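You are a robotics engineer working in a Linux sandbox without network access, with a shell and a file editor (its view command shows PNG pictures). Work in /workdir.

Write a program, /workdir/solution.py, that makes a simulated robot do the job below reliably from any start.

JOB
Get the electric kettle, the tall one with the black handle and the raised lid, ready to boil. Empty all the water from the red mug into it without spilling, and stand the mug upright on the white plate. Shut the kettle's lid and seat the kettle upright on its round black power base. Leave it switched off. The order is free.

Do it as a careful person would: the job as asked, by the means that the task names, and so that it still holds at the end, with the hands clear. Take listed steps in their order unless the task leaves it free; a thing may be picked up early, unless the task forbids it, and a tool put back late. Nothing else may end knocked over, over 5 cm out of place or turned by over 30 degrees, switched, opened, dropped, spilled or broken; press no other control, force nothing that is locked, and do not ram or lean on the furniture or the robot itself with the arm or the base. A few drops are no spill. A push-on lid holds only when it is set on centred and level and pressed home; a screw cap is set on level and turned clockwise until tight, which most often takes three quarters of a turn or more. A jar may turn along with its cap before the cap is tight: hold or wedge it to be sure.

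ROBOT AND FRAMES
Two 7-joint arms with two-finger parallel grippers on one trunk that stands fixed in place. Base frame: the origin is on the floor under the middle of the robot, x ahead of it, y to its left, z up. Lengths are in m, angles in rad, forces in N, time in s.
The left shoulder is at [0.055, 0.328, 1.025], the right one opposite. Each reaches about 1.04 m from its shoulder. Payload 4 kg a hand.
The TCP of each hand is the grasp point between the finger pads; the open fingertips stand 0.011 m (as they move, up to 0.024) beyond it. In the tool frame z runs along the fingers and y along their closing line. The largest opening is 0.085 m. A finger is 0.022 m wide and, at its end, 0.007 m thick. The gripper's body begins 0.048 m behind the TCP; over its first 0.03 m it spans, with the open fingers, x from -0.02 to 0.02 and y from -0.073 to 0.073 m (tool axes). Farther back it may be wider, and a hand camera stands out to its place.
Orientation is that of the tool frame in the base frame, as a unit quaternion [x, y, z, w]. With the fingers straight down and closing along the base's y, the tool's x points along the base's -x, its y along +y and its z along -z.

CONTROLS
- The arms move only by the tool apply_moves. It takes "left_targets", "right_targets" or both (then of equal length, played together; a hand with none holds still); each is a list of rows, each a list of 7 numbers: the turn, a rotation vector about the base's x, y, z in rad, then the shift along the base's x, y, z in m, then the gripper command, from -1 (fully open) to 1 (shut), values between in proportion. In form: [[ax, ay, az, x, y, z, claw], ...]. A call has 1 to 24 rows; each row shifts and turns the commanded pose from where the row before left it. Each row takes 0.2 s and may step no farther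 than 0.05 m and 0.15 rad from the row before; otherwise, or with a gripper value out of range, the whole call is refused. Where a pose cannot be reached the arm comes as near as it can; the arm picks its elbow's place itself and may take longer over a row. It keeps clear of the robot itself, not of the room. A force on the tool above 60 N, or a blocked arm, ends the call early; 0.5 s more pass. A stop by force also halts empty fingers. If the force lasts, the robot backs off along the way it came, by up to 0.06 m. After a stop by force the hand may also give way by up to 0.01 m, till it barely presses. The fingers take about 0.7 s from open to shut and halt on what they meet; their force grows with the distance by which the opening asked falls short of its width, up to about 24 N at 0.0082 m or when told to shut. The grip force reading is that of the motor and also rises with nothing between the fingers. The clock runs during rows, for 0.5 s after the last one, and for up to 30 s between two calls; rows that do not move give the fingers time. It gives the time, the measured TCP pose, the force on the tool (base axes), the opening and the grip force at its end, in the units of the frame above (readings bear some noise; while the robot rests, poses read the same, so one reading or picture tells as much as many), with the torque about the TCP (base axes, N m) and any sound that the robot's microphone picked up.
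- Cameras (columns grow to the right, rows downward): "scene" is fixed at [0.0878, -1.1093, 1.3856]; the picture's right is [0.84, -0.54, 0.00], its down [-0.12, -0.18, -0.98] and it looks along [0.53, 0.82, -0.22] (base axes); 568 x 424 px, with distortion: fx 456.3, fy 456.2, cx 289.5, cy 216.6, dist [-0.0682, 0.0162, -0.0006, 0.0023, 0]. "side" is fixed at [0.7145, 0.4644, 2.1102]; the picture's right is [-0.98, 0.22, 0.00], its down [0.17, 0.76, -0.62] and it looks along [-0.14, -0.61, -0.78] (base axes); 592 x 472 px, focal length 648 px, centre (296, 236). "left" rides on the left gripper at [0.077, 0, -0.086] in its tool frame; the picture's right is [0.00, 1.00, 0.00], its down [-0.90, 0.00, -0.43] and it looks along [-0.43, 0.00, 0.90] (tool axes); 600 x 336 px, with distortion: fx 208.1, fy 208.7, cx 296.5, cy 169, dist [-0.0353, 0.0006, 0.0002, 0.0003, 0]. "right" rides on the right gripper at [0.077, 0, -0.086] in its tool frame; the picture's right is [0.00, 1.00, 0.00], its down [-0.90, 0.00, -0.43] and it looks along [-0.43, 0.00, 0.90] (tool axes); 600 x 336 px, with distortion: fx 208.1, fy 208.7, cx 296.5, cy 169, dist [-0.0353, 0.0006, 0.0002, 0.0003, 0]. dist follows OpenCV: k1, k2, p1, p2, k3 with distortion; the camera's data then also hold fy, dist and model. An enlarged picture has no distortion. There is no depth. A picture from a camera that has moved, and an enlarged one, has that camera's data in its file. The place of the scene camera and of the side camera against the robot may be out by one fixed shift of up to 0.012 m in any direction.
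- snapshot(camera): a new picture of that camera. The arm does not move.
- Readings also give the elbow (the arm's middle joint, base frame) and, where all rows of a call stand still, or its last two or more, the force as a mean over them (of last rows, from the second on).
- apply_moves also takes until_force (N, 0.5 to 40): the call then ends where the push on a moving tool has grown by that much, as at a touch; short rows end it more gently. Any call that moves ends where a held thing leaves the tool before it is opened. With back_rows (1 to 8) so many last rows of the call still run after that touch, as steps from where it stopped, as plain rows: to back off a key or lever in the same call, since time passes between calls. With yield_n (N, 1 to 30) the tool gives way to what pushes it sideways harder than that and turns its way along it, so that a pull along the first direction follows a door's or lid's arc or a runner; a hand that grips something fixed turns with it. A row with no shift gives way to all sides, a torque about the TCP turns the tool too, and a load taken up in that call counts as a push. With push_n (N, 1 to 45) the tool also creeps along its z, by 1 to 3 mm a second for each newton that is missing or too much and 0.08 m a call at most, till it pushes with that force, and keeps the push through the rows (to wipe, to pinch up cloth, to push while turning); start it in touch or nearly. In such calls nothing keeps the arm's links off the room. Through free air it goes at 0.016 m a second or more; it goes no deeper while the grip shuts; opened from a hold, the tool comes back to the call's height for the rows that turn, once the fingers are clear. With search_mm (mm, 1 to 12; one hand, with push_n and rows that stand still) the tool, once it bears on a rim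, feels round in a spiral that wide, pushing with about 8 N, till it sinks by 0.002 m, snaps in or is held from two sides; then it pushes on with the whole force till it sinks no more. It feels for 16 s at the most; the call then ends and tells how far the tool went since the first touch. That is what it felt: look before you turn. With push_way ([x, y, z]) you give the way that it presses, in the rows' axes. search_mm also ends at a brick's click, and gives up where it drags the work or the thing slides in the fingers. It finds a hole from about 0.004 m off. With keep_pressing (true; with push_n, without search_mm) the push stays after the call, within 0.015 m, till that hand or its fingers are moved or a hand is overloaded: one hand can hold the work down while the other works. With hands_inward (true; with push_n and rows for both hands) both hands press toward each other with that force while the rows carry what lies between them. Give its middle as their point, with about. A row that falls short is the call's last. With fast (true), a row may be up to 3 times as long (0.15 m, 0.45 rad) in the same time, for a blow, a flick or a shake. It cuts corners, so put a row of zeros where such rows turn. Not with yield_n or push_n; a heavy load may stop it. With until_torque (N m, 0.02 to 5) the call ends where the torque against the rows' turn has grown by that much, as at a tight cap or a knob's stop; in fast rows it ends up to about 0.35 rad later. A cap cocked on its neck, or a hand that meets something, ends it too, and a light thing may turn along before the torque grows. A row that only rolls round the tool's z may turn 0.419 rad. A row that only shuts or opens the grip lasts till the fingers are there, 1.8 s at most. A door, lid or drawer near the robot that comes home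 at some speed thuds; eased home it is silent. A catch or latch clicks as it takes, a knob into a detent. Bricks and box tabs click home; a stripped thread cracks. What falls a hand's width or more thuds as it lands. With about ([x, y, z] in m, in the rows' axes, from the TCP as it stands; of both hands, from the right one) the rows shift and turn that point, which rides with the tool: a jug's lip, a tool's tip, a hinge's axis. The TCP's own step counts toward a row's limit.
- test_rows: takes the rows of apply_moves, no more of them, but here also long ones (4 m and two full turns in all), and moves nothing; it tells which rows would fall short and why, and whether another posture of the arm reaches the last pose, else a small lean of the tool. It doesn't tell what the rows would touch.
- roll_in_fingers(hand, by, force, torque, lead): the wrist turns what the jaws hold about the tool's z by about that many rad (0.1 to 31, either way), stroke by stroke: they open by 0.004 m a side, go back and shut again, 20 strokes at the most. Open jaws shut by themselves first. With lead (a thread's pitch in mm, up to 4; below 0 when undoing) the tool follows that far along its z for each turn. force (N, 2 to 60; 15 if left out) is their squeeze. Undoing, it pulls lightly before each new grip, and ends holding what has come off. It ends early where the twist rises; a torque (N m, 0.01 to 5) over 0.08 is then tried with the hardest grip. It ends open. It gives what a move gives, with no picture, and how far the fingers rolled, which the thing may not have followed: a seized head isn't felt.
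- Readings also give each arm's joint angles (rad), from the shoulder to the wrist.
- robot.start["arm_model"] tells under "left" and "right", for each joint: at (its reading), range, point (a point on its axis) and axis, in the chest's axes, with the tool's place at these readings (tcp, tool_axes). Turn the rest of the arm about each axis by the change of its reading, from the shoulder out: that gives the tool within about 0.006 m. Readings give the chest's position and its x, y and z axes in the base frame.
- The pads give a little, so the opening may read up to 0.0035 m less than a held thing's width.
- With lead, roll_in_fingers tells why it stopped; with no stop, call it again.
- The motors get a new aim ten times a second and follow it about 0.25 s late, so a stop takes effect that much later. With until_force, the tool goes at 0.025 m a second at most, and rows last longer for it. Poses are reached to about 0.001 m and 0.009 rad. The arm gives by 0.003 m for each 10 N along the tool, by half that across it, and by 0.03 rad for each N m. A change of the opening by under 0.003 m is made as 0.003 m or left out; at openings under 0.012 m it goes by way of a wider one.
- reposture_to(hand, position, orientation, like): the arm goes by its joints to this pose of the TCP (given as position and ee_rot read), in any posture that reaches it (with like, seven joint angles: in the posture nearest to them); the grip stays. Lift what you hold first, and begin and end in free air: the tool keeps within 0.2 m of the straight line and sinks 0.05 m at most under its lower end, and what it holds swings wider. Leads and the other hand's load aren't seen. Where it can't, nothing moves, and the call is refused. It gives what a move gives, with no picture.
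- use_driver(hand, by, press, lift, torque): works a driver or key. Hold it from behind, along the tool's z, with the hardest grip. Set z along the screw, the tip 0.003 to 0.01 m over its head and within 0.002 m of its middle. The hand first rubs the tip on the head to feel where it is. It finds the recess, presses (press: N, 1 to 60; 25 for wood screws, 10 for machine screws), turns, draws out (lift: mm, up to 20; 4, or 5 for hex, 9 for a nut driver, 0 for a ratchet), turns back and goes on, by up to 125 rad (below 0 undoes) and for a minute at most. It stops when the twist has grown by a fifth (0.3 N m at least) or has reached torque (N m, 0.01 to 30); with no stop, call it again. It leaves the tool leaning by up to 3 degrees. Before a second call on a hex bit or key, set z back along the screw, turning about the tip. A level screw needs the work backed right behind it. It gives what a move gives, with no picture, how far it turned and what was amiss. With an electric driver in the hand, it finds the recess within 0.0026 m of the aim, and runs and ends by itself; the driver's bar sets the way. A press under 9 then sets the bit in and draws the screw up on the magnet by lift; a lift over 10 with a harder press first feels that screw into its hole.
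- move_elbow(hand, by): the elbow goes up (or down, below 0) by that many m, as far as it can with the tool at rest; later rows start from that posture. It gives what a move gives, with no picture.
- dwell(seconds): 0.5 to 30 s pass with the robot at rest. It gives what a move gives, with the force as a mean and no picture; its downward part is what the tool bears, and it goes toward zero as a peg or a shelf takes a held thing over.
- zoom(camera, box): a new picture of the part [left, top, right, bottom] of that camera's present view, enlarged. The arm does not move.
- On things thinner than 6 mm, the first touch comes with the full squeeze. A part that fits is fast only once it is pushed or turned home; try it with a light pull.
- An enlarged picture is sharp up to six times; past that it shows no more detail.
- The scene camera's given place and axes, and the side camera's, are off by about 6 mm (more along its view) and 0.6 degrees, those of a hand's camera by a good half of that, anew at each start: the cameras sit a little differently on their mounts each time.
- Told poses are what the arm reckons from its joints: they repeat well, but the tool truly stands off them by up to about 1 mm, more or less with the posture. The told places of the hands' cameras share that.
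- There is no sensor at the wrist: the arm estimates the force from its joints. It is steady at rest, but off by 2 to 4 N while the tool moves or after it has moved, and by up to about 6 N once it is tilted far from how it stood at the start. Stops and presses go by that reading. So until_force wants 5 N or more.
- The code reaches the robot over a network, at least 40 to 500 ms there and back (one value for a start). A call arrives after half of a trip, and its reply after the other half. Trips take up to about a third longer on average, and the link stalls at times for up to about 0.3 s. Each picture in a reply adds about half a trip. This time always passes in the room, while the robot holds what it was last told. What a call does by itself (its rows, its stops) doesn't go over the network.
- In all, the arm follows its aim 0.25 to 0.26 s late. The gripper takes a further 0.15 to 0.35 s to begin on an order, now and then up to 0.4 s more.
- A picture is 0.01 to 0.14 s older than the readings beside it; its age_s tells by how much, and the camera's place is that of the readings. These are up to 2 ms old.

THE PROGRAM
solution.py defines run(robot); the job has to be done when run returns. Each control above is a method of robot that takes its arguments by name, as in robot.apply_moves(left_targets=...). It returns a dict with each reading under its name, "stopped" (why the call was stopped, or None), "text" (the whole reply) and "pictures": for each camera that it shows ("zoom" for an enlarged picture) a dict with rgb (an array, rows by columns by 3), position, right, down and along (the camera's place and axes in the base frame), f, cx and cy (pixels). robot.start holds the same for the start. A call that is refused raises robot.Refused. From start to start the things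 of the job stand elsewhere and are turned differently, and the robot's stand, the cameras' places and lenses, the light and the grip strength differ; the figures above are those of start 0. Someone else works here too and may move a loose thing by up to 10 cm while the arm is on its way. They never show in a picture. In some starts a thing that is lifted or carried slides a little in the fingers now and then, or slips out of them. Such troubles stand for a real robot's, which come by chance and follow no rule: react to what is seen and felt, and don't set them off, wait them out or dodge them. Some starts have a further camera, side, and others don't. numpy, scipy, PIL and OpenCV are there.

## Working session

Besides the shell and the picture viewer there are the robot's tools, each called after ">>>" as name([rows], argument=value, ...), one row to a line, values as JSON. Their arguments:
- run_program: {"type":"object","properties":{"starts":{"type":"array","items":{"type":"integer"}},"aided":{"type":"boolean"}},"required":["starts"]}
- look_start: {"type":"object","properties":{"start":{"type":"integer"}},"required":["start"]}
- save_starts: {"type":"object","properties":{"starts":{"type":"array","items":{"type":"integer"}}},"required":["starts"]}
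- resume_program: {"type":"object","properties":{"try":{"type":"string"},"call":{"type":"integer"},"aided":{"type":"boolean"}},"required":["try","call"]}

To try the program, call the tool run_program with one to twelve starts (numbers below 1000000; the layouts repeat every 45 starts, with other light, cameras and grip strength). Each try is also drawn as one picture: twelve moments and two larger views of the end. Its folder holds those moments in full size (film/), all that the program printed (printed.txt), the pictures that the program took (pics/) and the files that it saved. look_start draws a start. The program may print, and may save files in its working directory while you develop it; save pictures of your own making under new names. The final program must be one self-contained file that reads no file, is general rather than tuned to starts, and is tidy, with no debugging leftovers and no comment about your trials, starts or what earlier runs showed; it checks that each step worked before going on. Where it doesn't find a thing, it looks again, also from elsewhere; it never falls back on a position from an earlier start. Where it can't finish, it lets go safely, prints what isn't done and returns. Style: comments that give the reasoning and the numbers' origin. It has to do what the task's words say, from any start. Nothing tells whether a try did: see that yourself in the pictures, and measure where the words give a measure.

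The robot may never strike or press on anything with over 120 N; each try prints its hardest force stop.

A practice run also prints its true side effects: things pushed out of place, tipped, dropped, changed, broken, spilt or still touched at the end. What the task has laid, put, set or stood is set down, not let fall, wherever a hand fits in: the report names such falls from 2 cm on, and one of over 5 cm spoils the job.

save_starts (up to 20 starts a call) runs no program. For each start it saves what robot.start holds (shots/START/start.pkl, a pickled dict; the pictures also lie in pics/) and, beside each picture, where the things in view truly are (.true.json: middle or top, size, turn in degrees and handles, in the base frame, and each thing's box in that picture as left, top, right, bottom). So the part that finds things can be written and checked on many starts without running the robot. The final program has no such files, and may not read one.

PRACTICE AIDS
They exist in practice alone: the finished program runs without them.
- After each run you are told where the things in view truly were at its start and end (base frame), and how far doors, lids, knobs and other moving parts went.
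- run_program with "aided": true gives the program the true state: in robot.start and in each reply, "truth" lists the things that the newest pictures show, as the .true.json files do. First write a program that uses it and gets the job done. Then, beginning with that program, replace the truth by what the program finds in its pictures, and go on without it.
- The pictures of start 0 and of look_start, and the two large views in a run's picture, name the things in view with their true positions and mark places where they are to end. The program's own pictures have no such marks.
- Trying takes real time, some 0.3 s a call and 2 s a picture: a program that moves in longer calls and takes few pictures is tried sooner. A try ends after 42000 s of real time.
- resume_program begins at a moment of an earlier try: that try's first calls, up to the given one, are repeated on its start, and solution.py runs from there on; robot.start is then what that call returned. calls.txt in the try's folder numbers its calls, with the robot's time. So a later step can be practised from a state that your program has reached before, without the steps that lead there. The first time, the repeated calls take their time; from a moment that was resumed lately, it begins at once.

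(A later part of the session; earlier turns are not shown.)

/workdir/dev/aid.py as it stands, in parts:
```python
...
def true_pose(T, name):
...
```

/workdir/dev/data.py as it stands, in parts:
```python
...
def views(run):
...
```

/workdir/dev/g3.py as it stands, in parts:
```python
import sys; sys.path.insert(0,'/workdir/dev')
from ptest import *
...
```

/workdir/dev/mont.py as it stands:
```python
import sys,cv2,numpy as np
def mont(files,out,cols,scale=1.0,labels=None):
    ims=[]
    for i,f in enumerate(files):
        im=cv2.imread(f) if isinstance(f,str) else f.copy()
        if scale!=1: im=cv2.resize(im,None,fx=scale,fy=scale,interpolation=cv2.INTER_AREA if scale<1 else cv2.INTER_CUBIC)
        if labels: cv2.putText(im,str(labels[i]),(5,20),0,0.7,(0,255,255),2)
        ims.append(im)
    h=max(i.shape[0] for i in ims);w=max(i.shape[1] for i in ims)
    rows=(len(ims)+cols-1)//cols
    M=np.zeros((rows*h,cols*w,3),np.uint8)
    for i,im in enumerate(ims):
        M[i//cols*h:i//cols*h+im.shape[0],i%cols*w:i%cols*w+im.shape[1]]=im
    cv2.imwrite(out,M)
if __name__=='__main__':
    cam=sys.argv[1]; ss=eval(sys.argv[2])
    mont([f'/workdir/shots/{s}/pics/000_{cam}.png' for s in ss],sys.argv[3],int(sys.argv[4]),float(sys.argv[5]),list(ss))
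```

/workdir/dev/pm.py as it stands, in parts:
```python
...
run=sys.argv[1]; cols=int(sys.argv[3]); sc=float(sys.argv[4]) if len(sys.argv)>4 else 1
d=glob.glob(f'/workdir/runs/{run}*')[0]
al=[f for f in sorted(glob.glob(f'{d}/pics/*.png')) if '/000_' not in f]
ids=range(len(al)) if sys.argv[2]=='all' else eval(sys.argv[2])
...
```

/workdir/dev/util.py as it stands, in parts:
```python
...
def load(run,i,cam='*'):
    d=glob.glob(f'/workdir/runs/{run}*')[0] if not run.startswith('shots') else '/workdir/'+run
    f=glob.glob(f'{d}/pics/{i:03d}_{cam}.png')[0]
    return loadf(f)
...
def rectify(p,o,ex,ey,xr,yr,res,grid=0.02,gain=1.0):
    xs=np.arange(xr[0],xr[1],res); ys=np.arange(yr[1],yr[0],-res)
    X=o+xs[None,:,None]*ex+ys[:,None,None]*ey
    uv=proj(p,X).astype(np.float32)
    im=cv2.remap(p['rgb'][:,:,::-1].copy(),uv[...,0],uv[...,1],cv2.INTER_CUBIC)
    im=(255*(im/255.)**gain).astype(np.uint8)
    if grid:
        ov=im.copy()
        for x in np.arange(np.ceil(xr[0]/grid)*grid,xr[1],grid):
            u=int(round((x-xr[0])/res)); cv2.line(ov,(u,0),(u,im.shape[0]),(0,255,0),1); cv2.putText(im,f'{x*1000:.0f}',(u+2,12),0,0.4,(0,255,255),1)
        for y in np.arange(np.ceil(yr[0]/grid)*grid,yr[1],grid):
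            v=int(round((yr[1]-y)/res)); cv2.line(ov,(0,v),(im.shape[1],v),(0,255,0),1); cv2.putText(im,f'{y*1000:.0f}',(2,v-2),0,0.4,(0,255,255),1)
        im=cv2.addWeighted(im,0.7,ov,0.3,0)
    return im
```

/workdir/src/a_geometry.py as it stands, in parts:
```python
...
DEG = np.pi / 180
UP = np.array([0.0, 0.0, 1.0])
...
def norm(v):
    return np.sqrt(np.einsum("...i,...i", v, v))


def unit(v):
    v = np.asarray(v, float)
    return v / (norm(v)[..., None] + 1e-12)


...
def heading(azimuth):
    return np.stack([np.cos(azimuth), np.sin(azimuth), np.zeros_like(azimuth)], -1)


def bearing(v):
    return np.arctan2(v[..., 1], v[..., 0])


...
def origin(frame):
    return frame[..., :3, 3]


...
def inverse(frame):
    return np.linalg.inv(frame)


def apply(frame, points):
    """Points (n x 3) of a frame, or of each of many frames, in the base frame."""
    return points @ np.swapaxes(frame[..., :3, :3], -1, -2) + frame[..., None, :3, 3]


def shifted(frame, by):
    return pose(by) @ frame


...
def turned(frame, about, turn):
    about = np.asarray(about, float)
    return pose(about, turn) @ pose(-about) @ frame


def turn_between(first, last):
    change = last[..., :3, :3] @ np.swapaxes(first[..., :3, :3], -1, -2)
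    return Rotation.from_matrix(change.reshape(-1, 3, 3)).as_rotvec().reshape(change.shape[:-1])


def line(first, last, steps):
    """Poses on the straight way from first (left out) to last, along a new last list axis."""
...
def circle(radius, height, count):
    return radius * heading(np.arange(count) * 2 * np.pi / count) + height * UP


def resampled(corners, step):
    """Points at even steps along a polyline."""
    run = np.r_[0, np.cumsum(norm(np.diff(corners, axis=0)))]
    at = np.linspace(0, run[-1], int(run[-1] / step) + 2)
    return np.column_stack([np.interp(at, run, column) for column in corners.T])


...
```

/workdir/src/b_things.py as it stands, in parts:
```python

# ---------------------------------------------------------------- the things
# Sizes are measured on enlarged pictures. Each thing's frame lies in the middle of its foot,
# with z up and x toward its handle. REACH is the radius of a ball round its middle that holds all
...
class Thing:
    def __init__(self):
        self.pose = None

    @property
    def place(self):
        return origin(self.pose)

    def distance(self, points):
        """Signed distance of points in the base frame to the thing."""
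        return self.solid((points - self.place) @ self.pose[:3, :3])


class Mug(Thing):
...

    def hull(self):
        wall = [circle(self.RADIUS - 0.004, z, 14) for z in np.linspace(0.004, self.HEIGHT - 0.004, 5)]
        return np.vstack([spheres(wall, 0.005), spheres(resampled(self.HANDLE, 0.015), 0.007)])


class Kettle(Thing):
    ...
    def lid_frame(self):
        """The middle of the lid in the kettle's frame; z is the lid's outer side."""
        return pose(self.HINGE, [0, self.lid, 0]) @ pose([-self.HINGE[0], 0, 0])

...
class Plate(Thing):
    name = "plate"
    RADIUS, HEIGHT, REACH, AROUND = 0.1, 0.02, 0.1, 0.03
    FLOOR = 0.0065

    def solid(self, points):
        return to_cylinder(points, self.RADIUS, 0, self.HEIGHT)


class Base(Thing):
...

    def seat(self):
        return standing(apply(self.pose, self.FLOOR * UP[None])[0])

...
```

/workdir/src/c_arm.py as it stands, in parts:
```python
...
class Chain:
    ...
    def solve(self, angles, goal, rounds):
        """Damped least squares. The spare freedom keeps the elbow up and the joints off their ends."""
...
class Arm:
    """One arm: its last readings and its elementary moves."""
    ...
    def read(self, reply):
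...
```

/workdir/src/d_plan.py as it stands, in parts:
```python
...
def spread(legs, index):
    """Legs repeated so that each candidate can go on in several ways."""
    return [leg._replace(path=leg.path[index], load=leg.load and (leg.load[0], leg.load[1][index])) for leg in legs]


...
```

View /workdir/v/a.png

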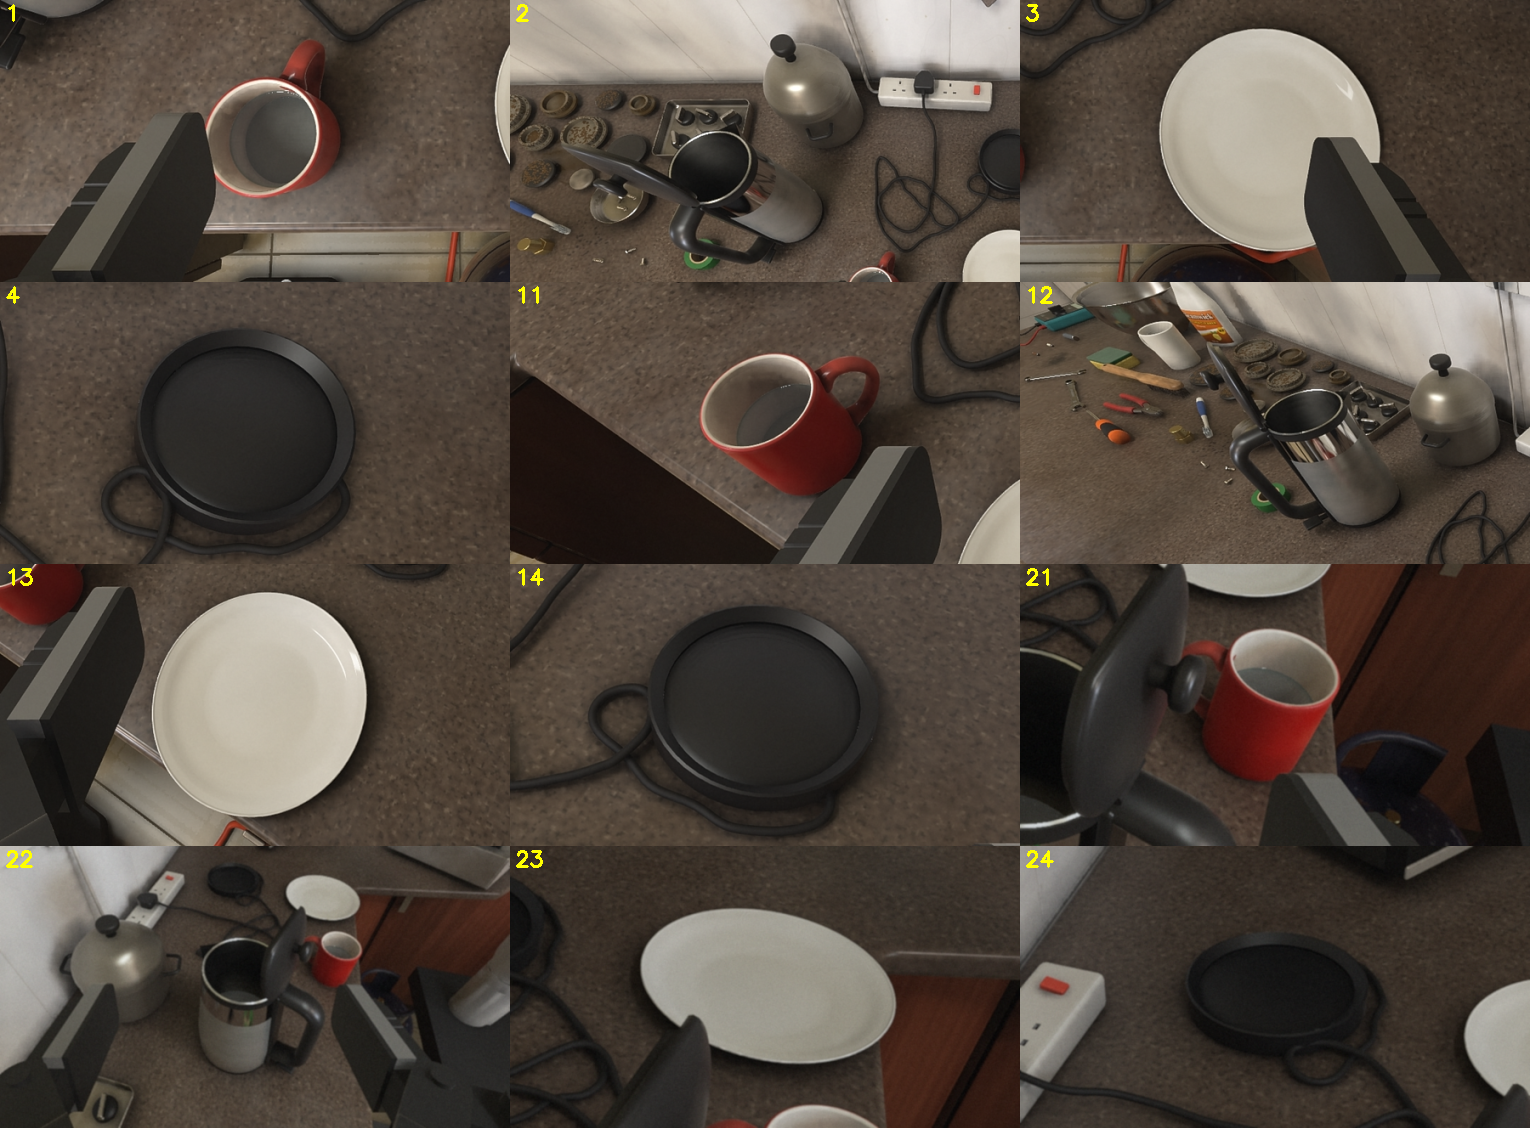

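```bash
cd /workdir && python3 - <<'E'
import sys; sys.path.insert(0,'dev')
from data import *
V=views('018_start4')
print([(i,v.e['side'][0],v.e['what']) for i,v in enumerate(V) if i>55])
ids=[i for i,v in enumerate(V) if i>58 and v.e['what'] in('kettle','power base')]
ids=ids[::max(1,len(ids)//12)][:12]
mont([V[i].f for i in ids],'v/a.png',3,0.85,[str(i) for i in ids])
E
```

```text
[(56, 'l', 'mug'), (57, 'r', 'plate'), (58, 'l', 'plate'), (59, 'r', 'mug'), (60, 'l', 'mug'), (61, 'r', 'plate'), (62, 'l', 'plate'), (63, 'r', 'kettle'), (64, 'l', 'kettle'), (65, 'r', 'kettle'), (66, 'l', 'kettle'), (67, 'r', 'kettle'), (68, 'l', 'kettle'), (69, 'r', 'kettle'), (70, 'l', 'kettle'), (71, 'r', 'kettle'), (72, 'l', 'kettle'), (73, 'l', 'power base'), (74, 'l', 'mug'), (75, 'r', 'kettle'), (76, 'l', 'kettle'), (77, 'r', 'kettle'), (78, 'l', 'kettle'), (79, 'r', 'kettle'), (80, 'l', 'kettle'), (81, 'r', 'kettle'), (82, 'l', 'kettle'), (83, 'r', 'power base'), (84, 'l', 'power base'), (85, 'r', 'mug'), (86, 'l', 'mug'), (87, 'r', 'kettle'), (88, 'l', 'kettle'), (89, 'r', 'kettle'), (90, 'l', 'kettle'), (91, 'r', 'kettle'), (92, 'l', 'kettle'), (93, 'r', 'kettle'), (94, 'l', 'kettle'), (95, 'r', 'kettle'), (96, 'l', 'kettle'), (97, 'r', 'kettle'), (98, 'l', 'kettle'), (99, 'r', 'power base'), (100, 'l', 'power base'), (101, 'r', 'kettle'), (102, 'l', 'kettle'), (103, 'r', 'power base'), (104, 'l', 'power base'), (105, 'r', 'kettle'), (106, 'l', 'kettle'), (107, 'r', 'power base'), (108, 'l', 'power base'), (109, 'r', 'kettle'), (110, 'l', 'kettle'), (111, 'r', 'kettle'), (112, 'l', 'kettle')]
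```

View /workdir/v/a.png

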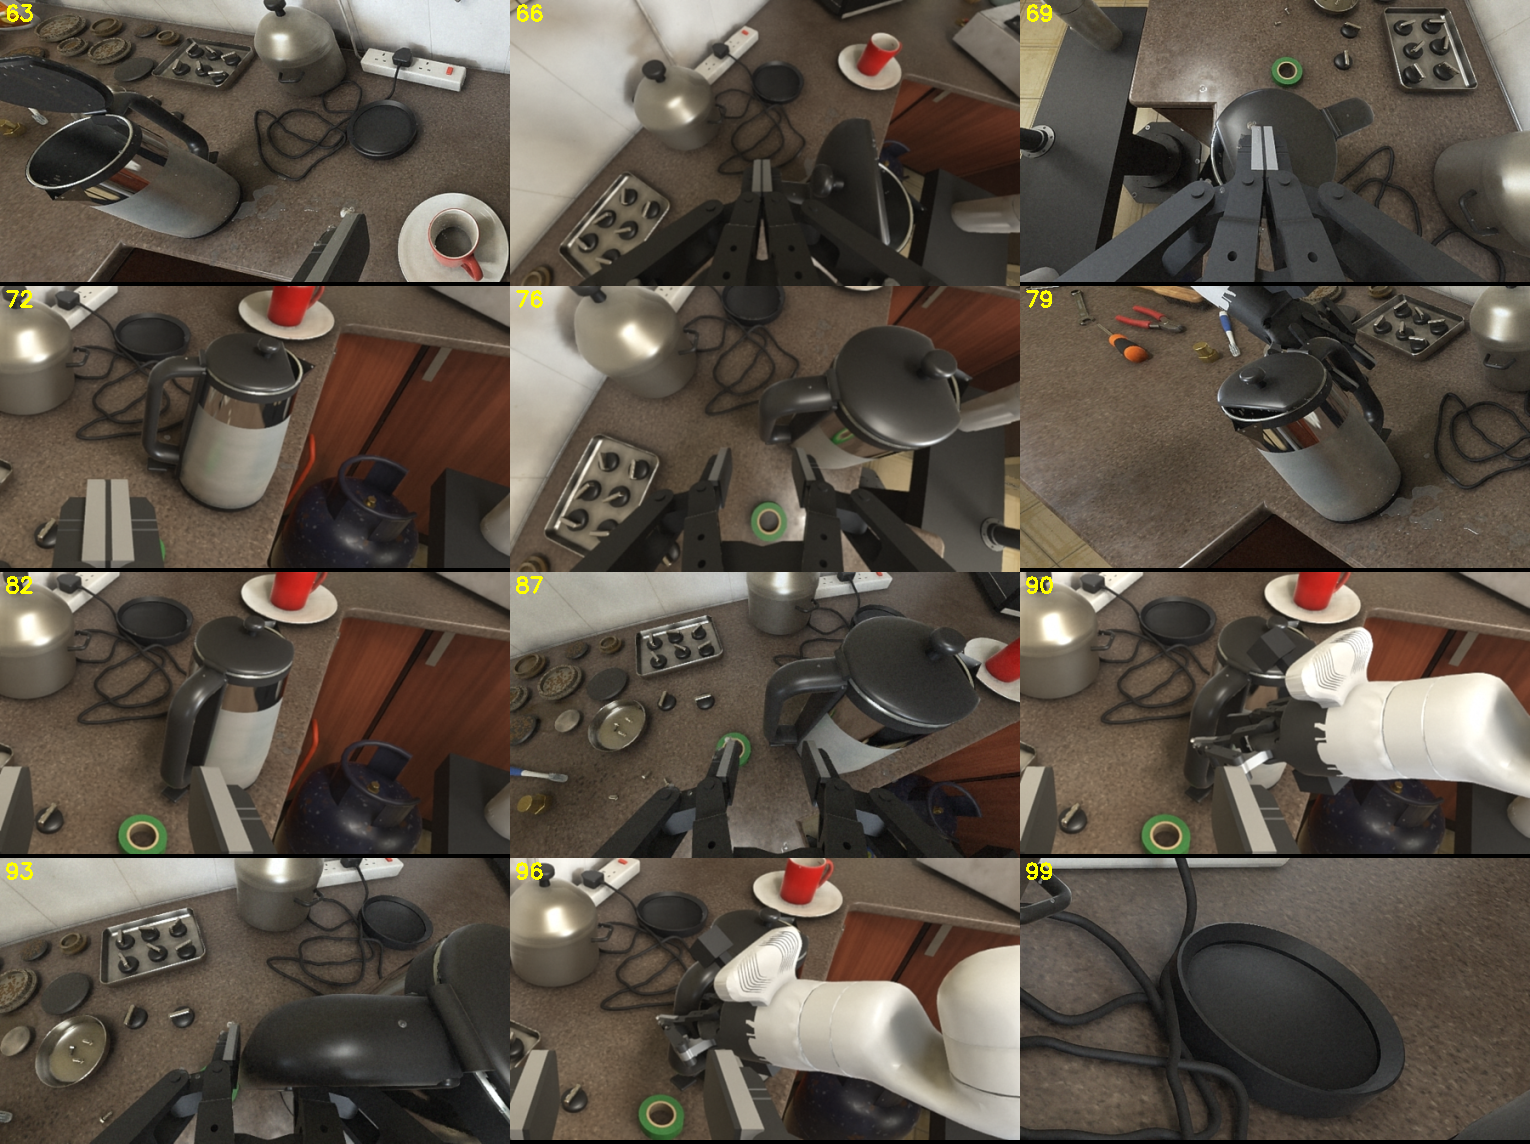

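```bash
cd /workdir && python3 - <<'E'
s=open('src/b_things.py').read()
s=s.replace('''# ---------------------------------------------------------------- the things
''','''# ---------------------------------------------------------------- edges
# An edge is a row of numbers: a point, the edge's direction there, a direction that leads out across
# it, its cue, and whether it shows only as part of the thing's outline.

# What the colour does on the way out across an edge, as weights of red, green and blue.
RED, WHITE, DARK, ANY = range(4)
CUES = np.array([[-0.8, 0.4, 0.4], [0, -0.5, -0.5], [1.3, 0.3, -0.6], [0, 0, 0]])
SPACING = 0.005


def edges(points, along, outward, cue, outline):
    return np.column_stack([points, along, outward, np.full((len(points), 2), [cue, outline])])


def ring(radius, height, cue, outline=False):
    outward = circle(1, 0, int(2 * np.pi * radius / SPACING))
    return edges(radius * outward + height * UP, np.cross(UP, outward), outward, cue, outline)


def flanks(wall, eye, cue):
    """The two lines along which a round wall (rows of height and radius) turns away from the eye."""
    z, radius = resampled(wall, SPACING).T
    slope = np.gradient(radius, z)
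    half = np.arccos(np.clip((radius + slope * (eye[2] - z)) / norm(eye[:2]), -1, 1))
    seen = (half > 0.3) & (half < np.pi - 0.3)
    z, radius, slope, half = (np.tile(column[seen], 2)[:, None] for column in (z, radius, slope, half))
    outward = heading(bearing(eye) + half[:, 0] * np.repeat([1, -1], seen.sum()))
    return edges(radius * outward + z * UP, UP + slope * outward, outward, cue, True)


def tube(corners, thick, wide, eye, cue, outline):
    """The two sides of a handle in the x-z plane, whose oval section has these half axes."""
    middle = resampled(corners, SPACING)
    along = unit(np.gradient(middle, axis=0))
    across = unit(np.cross(along, eye - middle))
    scale = np.array([thick, wide, thick])
    offset = scale * unit(scale * across)
    return np.vstack([edges(middle + side * offset, along, side * across, cue, outline) for side in (1, -1)])


def placed(rows, frame):
    turn = frame[:3, :3].T
    return np.column_stack([apply(frame, rows[:, :3]), rows[:, 3:6] @ turn, rows[:, 6:9] @ turn, rows[:, 9:]])


# ---------------------------------------------------------------- the things
''')
s=s.replace('''    def hull(self):
        wall = [circle(self.RADIUS - 0.004''','''    def edges(self, eye):
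        wall = np.array([[0.007, self.RADIUS], [0.09, self.RADIUS]])
        return np.vstack([ring(0.037, self.HEIGHT, WHITE), ring(0.038, 0.003, RED, True), flanks(wall, eye, RED),
                          tube(self.HANDLE, 0.0045, 0.0065, eye, RED, True)])

    def hull(self):
        wall = [circle(self.RADIUS - 0.004''')
s=s.replace('''    def hull(self):
        wall = [circle(0.055, z, 12)''','''    def edges(self, eye):
        return np.vstack([
            ring(0.0545, self.HEIGHT, DARK), ring(self.RIM, self.HEIGHT, WHITE), ring(0.0585, 0.205, ANY),
            ring(0.061, 0.16, ANY), ring(0.0655, 0.008, ANY), flanks(self.WALL, eye, ANY),
            tube(self.HANDLE, 0.012, 0.014, eye, ANY, False),
            placed(ring(self.LID_RADIUS, 0.002, ANY), self.lid_frame())])

    def hull(self):
        wall = [circle(0.055, z, 12)''')
s=s.replace('''    FLOOR = 0.0065
''','''    FLOOR = 0.0065

    def edges(self, eye):
        return ring(self.RADIUS, self.HEIGHT, WHITE)
''')
s=s.replace('''    def seat(self):''','''    def edges(self, eye):
        return np.vstack([ring(self.RADIUS, self.HEIGHT, DARK, True), ring(self.RADIUS, 0.001, DARK, True)])

    def seat(self):''')
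open('src/b_things.py','w').write(s)
E
cat > src/e_camera.py <<'E'


# ---------------------------------------------------------------- the cameras

class View:
    """One picture, with the camera's told pose and the spheres that cover the arms at that time."""

    def __init__(self, camera, picture, blockers):
        self.camera, self.blockers = camera, blockers
        axes = np.transpose([picture[axis] for axis in ("right", "down", "along")])
        self.told = pose(picture["position"], Rotation.from_matrix(axes).as_rotvec())
        self.focal = np.array([picture["f"], picture.get("fy", picture["f"])])
        self.centre = np.array([picture["cx"], picture["cy"]])
        self.distortion = picture.get("dist", np.zeros(5))
        self.rgb = np.asarray(picture["rgb"], np.float32)
        self.size = np.array(self.rgb.shape[1::-1])

    @property
    def pose(self):
        return self.told @ pose(self.camera.error[:3], self.camera.error[3:])

    def project(self, points, frame=None):
        """Pixels of points in the base frame; points behind the camera land far outside."""
        frame = self.pose if frame is None else frame
        local = (points - origin(frame)) @ frame[:3, :3]
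        x, y = np.moveaxis(np.clip(local[..., :2] / np.maximum(local[..., 2:], 1e-6), -2.2, 2.2), -1, 0)
        k1, k2, p1, p2, k3 = self.distortion
        r2 = x * x + y * y
        gain = 1 + r2 * (k1 + r2 * (k2 + r2 * k3))
        bent = [x * gain + 2 * p1 * x * y + p2 * (r2 + 2 * x * x), y * gain + p1 * (r2 + 2 * y * y) + 2 * p2 * x * y]
        return self.centre + self.focal * np.stack(bent, -1)

    def contains(self, pixels, margin=2):
        return ((pixels > margin) & (pixels < self.size - 1 - margin)).all(-1)

    def colours(self, points):
        """The picture's colours at a table of points."""
        pixels = self.project(points).astype(np.float32)
        return cv2.remap(self.rgb, pixels, None, cv2.INTER_LINEAR, borderMode=cv2.BORDER_REPLICATE)


def unblocked(points, eye, blockers):
    """Which points the eye sees past the spheres; those that hold the eye itself do not count."""
    centres, radii = blockers[:, :3] - eye, blockers[:, 3]
    rays = unit(points - eye)
    along = np.clip(rays @ centres.T, 0, norm(points - eye)[:, None])
    hit = norm(centres) ** 2 - 2 * along * (rays @ centres.T) + along ** 2 < (radii + 0.002) ** 2
    return ~(hit & (norm(centres) > radii + 0.01)).any(1)
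E
cat > src/f_fit.py <<'E'


# ---------------------------------------------------------------- fitting shapes to pictures

DEPTHS = np.cumsum(np.linspace(0.003, 0.014, 32))  # where a ray is probed, out to 0.27 m
SLOTS = np.arange(-24, 25)  # the places at which a picture is read across an edge


def visible_edges(thing, things, eye, blockers):
    """A thing's edges that show from a place: points, the way across them in the picture, cues."""
    rows = placed(thing.edges(apply(inverse(thing.pose), eye[None])[0]), thing.pose)
    rows = rows[unblocked(rows[:, :3], eye, blockers)]
    points, rays = rows[:, :3], unit(eye - rows[:, :3])
    across = np.cross(rows[:, 3:6], rays)
    end_on = norm(across) < 0.3
    across = unit(across) * np.sign(np.einsum("ij,ij->i", across, rows[:, 6:9]))[:, None]
    probes = rays[:, None] * np.minimum(DEPTHS, norm(eye - points)[:, None])[..., None]
    shown = ~end_on & (thing.distance(points[:, None] + probes[:, :20]).min(1) > -0.0015)
    outline = shown & (rows[:, 10] > 0)
    beside = (points + 0.003 * across)[outline, None] + rays[outline, None] * np.r_[DEPTHS[:18], -DEPTHS[:18]][:, None]
    shown[outline] = thing.distance(beside).min(1) > 0
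    for other in things:
        if other is not thing and other.pose is not None:
            near = shown & (norm(points - other.middle) < other.REACH + DEPTHS[-1])
            shown[near] = other.distance(points[near, None] + probes[near, 2:]).min(1) > 0.001
    return points[shown], across[shown], rows[shown, 9].astype(int)


class Scan:
    """How strongly a picture shows an edge at each distance across each expected edge of a thing."""

    def __init__(self, view, thing, things, reach):
        self.view, self.thing = view, thing
        eye = origin(view.pose)
        points, across, cues = visible_edges(thing, things, eye, view.blockers)
        inside = view.contains(view.project(points), 4)
        self.points, self.across, self.cues = points[inside], across[inside], cues[inside]
        self.pixel = norm(view.project(self.points + 0.001 * self.across) - view.project(self.points)) ** -1 * 0.001
        self.step = np.maximum(0.6 * self.pixel, reach / 20)
        self.strength = np.zeros((len(self.points), len(SLOTS) - 2))
        if len(self.points):
            ladder = self.points[:, None] + (self.across * self.step[:, None])[:, None] * SLOTS[:, None]
            # Three readings side by side average out the worktop's speckle.
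            along = 0.0015 * unit(np.cross(self.across, eye - self.points))[:, None]
            colours = sum(view.colours(ladder + side * along) for side in (-1, 0, 1)) / 3
            change = colours[:, 2:] - colours[:, :-2]
            change /= 25 + cv2.blur(colours.mean(2), (17, 1))[:, 1:-1, None]
            signed = np.einsum("nsc,nc->ns", change, CUES[self.cues])
            self.strength = np.where((self.cues == ANY)[:, None], norm(change) / 2, np.maximum(signed, 0))

    def slopes(self, pivot):
        """How far each edge moves across itself with a shift, and a turn about the pivot."""
        return np.hstack([self.across, np.cross(self.points - pivot, self.across)])

    def peaks(self, reach):
        """For each edge the likeliest offset, and how clearly (0 to 1) an edge shows there."""
        left, middle, right = self.strength[:, :-2], self.strength[:, 1:-1], self.strength[:, 2:]
        offsets = SLOTS[2:-2] * self.step[:, None]
        clear = np.where((middle >= left) & (middle > right), middle ** 2 / (middle ** 2 + 0.1 ** 2), 0)
        merit = np.sqrt(middle) * clear * np.exp(-0.5 * (offsets / (reach + self.pixel[:, None])) ** 2)
        best = np.arange(len(merit)), merit.argmax(1)
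        vertex = (right - left)[best] / (4 * middle - 2 * left - 2 * right + 1e-9)[best]
        return offsets[best] + np.clip(vertex, -0.5, 0.5) * self.step, clear[best]


def twisted(frame, pivot, twist):
    return shifted(turned(frame, pivot, twist[3:]), twist[:3])


def search(thing, views, things, pivot, spread):
    """The twist, within about the given spreads, that lays most of a thing's edges on seen ones."""
    reach = min(2 * (spread[:3].max() + 0.07 * spread[3:].max()), 0.03)
    scans = [Scan(view, thing, things, reach) for view in views]
    slopes = np.vstack([scan.slopes(pivot) / scan.step[:, None] for scan in scans])
    if len(slopes) < 10:
        return np.zeros(6)
    strength = np.vstack([scan.strength for scan in scans])
    votes = strength ** 2 / (strength ** 2 + 0.15 ** 2)
    votes = np.pad(votes - votes.mean(1, keepdims=True), ((0, 0), (1, 1)))
    random, best = np.random.default_rng(0), np.zeros((1, 6))
    for size, blur in ((1, 2.0), (0.4, 1.4), (0.2, 1.0), (0.1, 0.7)):
        table = cv2.GaussianBlur(votes, (13, 1), blur)
        twists = best[random.integers(len(best), size=1200)] + size * spread * random.standard_normal((1200, 6))
        twists[:len(best)] = best
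        slots = np.clip(np.rint(twists @ slopes.T) - SLOTS[0], 0, len(SLOTS) - 1).astype(int)
        score = table[np.arange(len(table)), slots].mean(1) - 0.002 * norm(twists / spread) ** 2
        best = twists[np.argsort(-score)[:12]]
    return best[0]


def refine(sightings, things, priors, cameras=(), reaches=(0.004, 0.002, 0.001, 0.001)):
    """Moves things, and the given cameras, till the edges match in all sightings (view, thing).

    priors holds for each thing to be moved where it is expected, a pivot, and the spreads of a
    twist about it. Returns each sighting's scan with its edges' agreement (0 to 1), and each
    thing's remaining uncertainty.
    """
    slots = {item: slice(6 * i, 6 * i + 6) for i, item in enumerate([*priors, *cameras])}
    spreads = np.concatenate([prior.spread for prior in priors.values()] + [camera.spread for camera in cameras])
    for reach in reaches:
        state = np.concatenate([prior.twist_to(thing.pose) for thing, prior in priors.items()]
                               + [camera.error for camera in cameras])
        scans = [Scan(view, thing, things, 2 * reach) for view, thing in sightings]
        slopes = [np.zeros((len(scan.points), len(spreads))) for scan in scans]
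        for scan, table in zip(scans, slopes):
            table[:, slots[scan.thing]] = scan.slopes(priors[scan.thing].pivot)
            if scan.view.camera in slots:
                frame = scan.view.pose
                table[:, slots[scan.view.camera]] = -scan.slopes(origin(frame)) @ np.kron(np.eye(2), frame[:3, :3])
        slopes, pixel = np.vstack(slopes), np.concatenate([scan.pixel for scan in scans])
        offsets, clear = np.hstack([scan.peaks(reach) for scan in scans])
        # Neighbouring edges share their errors, so each counts as if it were four times as rough.
        noise, step = 0.0003 + 0.5 * pixel, np.zeros(len(spreads))
        for tolerance in (reach, reach / 2, reach / 2):
            agreement = clear / (1 + ((offsets - slopes @ step) / (tolerance + pixel)) ** 2) ** 2
            weighted = slopes.T * agreement / (4 * noise) ** 2
            information = weighted @ slopes + np.diag(spreads ** -2.0)
            step = np.linalg.solve(information, weighted @ offsets - state / spreads ** 2)
        for thing, prior in priors.items():
            thing.pose = twisted(thing.pose, prior.pivot, step[slots[thing]])
        for camera in cameras:
            camera.error = camera.error + step[slots[camera]]
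    near = np.abs(offsets - slopes @ step) < 0.001 + pixel
    for scan, part in zip(scans, np.split(np.arange(len(near)), np.cumsum([len(scan.points) for scan in scans]))):
        scan.agreement, scan.residual = (clear * near)[part], (offsets - slopes @ step)[part]
    doubt = np.sqrt(np.diag(np.linalg.inv(information)))
    return scans, {thing: doubt[slots[thing]] for thing in priors}


class Prior(namedtuple("Prior", "pose pivot spread")):
    def twist_to(self, frame):
        moved = apply(frame @ inverse(self.pose), self.pivot[None])[0]
        return np.r_[moved - self.pivot, turn_between(self.pose, frame)]
E
python3 - <<'E'
s=open('/workdir/src/b_things.py').read()
s=s.replace('''    def distance(self, points):
        """Signed''','''    @property
    def middle(self):
        return self.place + self.pose[:3, 2] * self.HEIGHT / 2

    def distance(self, points):
        """Signed''')
open('/workdir/src/b_things.py','w').write(s)
E
cat > dev/data.py <<'E'
import sys,glob,pickle,json,os,time
os.environ.setdefault('OMP_NUM_THREADS','1'); os.environ.setdefault('OPENBLAS_NUM_THREADS','1')
sys.path.insert(0,'/workdir/dev')
exec(''.join(open(f).read() for f in sorted(glob.glob('/workdir/src/[a-g]_*.py')))+open('/workdir/dev/aid.py').read())
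from mont import mont
np.set_printoptions(precision=4,suppress=True,linewidth=170)
class O: pass
def loadpic(f):
    p=json.load(open(f[:-4]+'.json')); p['rgb']=cv2.imread(f)[:,:,::-1].copy(); return p
_r=O(); _r.start=pickle.load(open('/workdir/shots/0/start.pkl','rb')); _arms={s:Arm(_r,s) for s in ('left','right')}
def hulls(arms):
    out=[]
    for side,(p,q,gap,_) in arms.items():
        a=_arms[side]; a.pose,a.angles,a.gap=p,q,gap; out.append(a.hull())
    return np.vstack(out)
def views(run):
    d=glob.glob(f'/workdir/runs/{run}')[0]; log=pickle.load(open(d+'/log.pkl','rb'))
    al=[f for f in sorted(glob.glob(f'{d}/pics/*.png')) if '/000_' not in f]
    cams={}
    for side in ('left','right','scene','side'):
        c=O(); c.name=side; c.error=np.zeros(6); c.spread=np.repeat([.003,.3*DEG] if side in('left','right') else [.007,.6*DEG],3); cams[side]=c
    out=[]
    for e,f in zip(log,al):
        v=View(cams[e['side']],loadpic(f),hulls(e['arms'])); v.e=e; v.f=f; out.append(v)
    return out
def draw(scan,sc=1,im=None):
    v=scan.view
    if im is None: im=cv2.resize((255*(v.rgb[:,:,::-1]/255)**0.75).astype(np.uint8),None,fx=sc,fy=sc,interpolation=cv2.INTER_CUBIC)
    for p,a in zip(v.project(scan.points),scan.agreement):
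        cv2.circle(im,tuple(int(round(x)) for x in ((p+.5)*sc-.5)*16),16,(0,255,0) if a>.5 else (0,200,255) if a>.2 else (255,0,255),-1,cv2.LINE_AA,4)
    return im
def plane(v,frame,xr,zr,res,grid=0.01,gamma=0.7):
    xs=np.arange(*xr,res); zs=np.arange(zr[1],zr[0],-res)
    X=np.stack(np.broadcast_arrays(xs[None],0*xs[None],zs[:,None]),-1)
    uv=v.project(X@frame[:3,:3].T+origin(frame)).astype(np.float32)
    im=cv2.remap(v.rgb[:,:,::-1].copy(),uv[...,0],uv[...,1],cv2.INTER_CUBIC).clip(0,255); im=(255*(im/255.)**gamma).astype(np.uint8); ov=im.copy()
    for x in np.arange(np.ceil(xr[0]/grid)*grid,xr[1],grid):
        u=int(round((x-xr[0])/res)); cv2.line(ov,(u,0),(u,im.shape[0]),(0,255,0),1); cv2.putText(im,f'{x*1000:.0f}',(u+2,12),0,0.4,(0,255,255),1)
    for z in np.arange(np.ceil(zr[0]/grid)*grid,zr[1],grid):
        w=int(round((zr[1]-z)/res)); cv2.line(ov,(0,w),(im.shape[1],w),(0,255,0),1); cv2.putText(im,f'{z*1000:.0f}',(2,w-2),0,0.4,(0,255,255),1)
    return cv2.addWeighted(im,0.75,ov,0.25,0)
RUNS=['015_start0','018_start1','018_start2','018_start3','018_start4']
def calibrate(run,show=False):
    V=views(run); things=[Mug(),Kettle(),Plate(),Base()]; T=V[29].e['T']
    for t in things: t.pose=true_pose(T,t.name)
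    truth={t:t.pose for t in things}
    sight=[(v,t) for v in V[:30] for t in things if v.e['what']=='survey '+t.name]
    pri={t:Prior(t.pose,t.place,np.array([.02,.02,.0005,.003,.003,.3] if t.name!='power base' else [.02,.02,.005,.08,.08,.01])) for t in things}
    cams=list({v.camera:0 for v in V[:30]})
    scans,doubt=refine(sight,things,pri,cams,(.008,.006,.004,.002,.001,.001))
    if show:
        for c in cams: print(run,c.name,(c.error[:3]*1000).round(1),(c.error[3:]/DEG).round(2))
        for t in things:
            w=pri[t].twist_to(t.pose); print('   %-10s'%t.name,(w[:3]*1000).round(1),(w[3:]/DEG).round(1),'doubt',(doubt[t][:3]*1000).round(1),'agree',[round(float(s.agreement.mean()),2) for s in scans if s.thing is t and len(s.points)])
    return V,things,scans
E
python3 - <<'E'
import sys; sys.path.insert(0,'/workdir/dev')
from data import *
for r in RUNS:
    t=time.time(); V,things,scans=calibrate(r,True); print(time.time()-t)
    if r.endswith('3'): mont([draw(scans[i],1) for i in (0,1,2,3,8,9,10,11,16,17,18,19)],'/workdir/v/a.png',3,.85)
E
```

```text
015_start0 right [-1.9 -1.8 -6.7] [0.45 0.22 0.11]
015_start0 left [ 4.  -0.2 -9.4] [-0.08 -0.06  0.36]
   mug        [-2.6  1.7  0.3] [-0.   0.   0.1] doubt [0.5 0.7 0.4] agree [0.53, 0.53, 0.64, 0.6, 0.6, 0.72]
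   kettle     [ 3.   1.3 -1.2] [ 0.2 -0.1 -0.1] doubt [0.5 0.6 0.4] agree [0.63, 0.64, 0.58, 0.56, 0.57, 0.56]
   plate      [-2.5 -0.2  0.2] [-0. -0. -0.] doubt [0.7 1.  0.4] agree [0.97, 0.98, 0.97, 0.98, 0.98, 0.95]
   power base [-2.3 -1.4 -0. ] [0.3 0.4 0. ] doubt [0.9 0.6 0.7] agree [0.7, 0.7, 0.51, 0.76, 0.76, 0.64]
2.9879603385925293
018_start1 right [-2.8 -0.5 -5.8] [ 0.27 -0.18 -0.2 ]
018_start1 left [ 2.4 -0.6  2.6] [0.1  0.07 0.19]
   mug        [-1.2  1.7  0.6] [-0.   0.  -0.7] doubt [0.5 0.7 0.4] agree [0.68, 0.59, 0.44, 0.53, 0.32, 0.61]
   kettle     [ 4.8  3.2 -1.2] [ 0.  -0.  -0.3] doubt [0.6 0.6 0.4] agree [0.65, 0.65, 0.58, 0.61, 0.76, 0.68]
   plate      [-1.1  1.   0.4] [-0.1 -0.1  0.1] doubt [0.5 0.7 0.4] agree [0.98, 0.96, 0.96, 0.98, 0.64, 0.65]
   power base [-1.2 -0.1 -1.3] [4.7 3.5 0. ] doubt [0.4 0.5 0.7] agree [0.6, 0.6, 0.37, 0.65, 0.63, 0.64]
3.051978349685669
018_start2 right [-3.3  0.7  2. ] [-0.02 -0.38  0.24]
018_start2 left [ 3.5 -1.7 -5.6] [-0.16  0.06  0.21]
   mug        [0.1 0.4 0.4] [-0.  -0.1  0.2] doubt [0.5 0.6 0.4] agree [0.49, 0.52, 0.52, 0.56, 0.4, 0.56]
   kettle     [ 4.7 -0.9 -0.9] [ 0.1 -0.  -0.7] doubt [0.6 0.6 0.4] agree [0.63, 0.73, 0.58, 0.67, 0.72, 0.7]
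   plate      [-0.9  0.9  0.1] [-0.1 -0.1  0. ] doubt [0.5 0.6 0.4] agree [0.97, 0.97, 0.97, 0.98, 0.97, 0.78]
   power base [-0.6 -0.8 -1.2] [ 0.1 -0.5 -0. ] doubt [0.5 0.6 0.7] agree [0.58, 0.62, 0.53, 0.68, 0.61, 0.62]
3.585153341293335
018_start3 right [ 5.1  0.1 -4.3] [-0.01 -0.22  0.27]
018_start3 left [-1.9  0.2  1.7] [ 0.13  0.02 -0.11]
   mug        [ 0.3 -1.7  0.5] [-0.1 -0.  -0.2] doubt [0.4 0.6 0.4] agree [0.58, 0.6, 0.45, 0.63, 0.48, 0.6]
   kettle     [ 4.1 -2.2 -0.8] [-0.  -0.1 -0.3] doubt [0.6 0.6 0.4] agree [0.71, 0.64, 0.67, 0.5, 0.53, 0.49]
   plate      [-0.3 -1.3  0.2] [-0.1  0.   0. ] doubt [0.6 0.5 0.4] agree [0.99, 0.98, 0.98, 0.93, 0.93, 0.96]
   power base [ 0.2 -1.6  0.4] [ 0.4 -0.1  0. ] doubt [0.5 0.5 0.7] agree [0.71, 0.71, 0.52, 0.48, 0.58, 0.42]
3.102630853652954
018_start4 right [-4.7 -3.2  1.6] [ 0.37 -0.49 -0.29]
018_start4 left [ 0.5 -0.3 -6.1] [-0.17  0.03  0.17]
   mug        [ 0.6 -0.3  0.3] [-0.  -0.   0.6] doubt [0.4 0.6 0.5] agree [0.61, 0.72, 0.55, 0.64, 0.04]
   kettle     [-4.6 -2.3 -1.3] [-0.  0. -0.] doubt [0.5 0.6 0.4] agree [0.81, 0.82, 0.75, 0.75, 0.61, 0.65]
   plate      [0.3 0.8 0.4] [ 0.  0. -0.] doubt [0.5 0.5 0.4] agree [0.99, 0.99, 0.99, 0.97, 0.87, 0.96]
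   power base [0.1 0.6 0.4] [0.7 0.6 0. ] doubt [0.4 0.4 0.6] agree [0.54, 0.74, 0.55, 0.6, 0.65, 0.63]
3.5894076824188232
```

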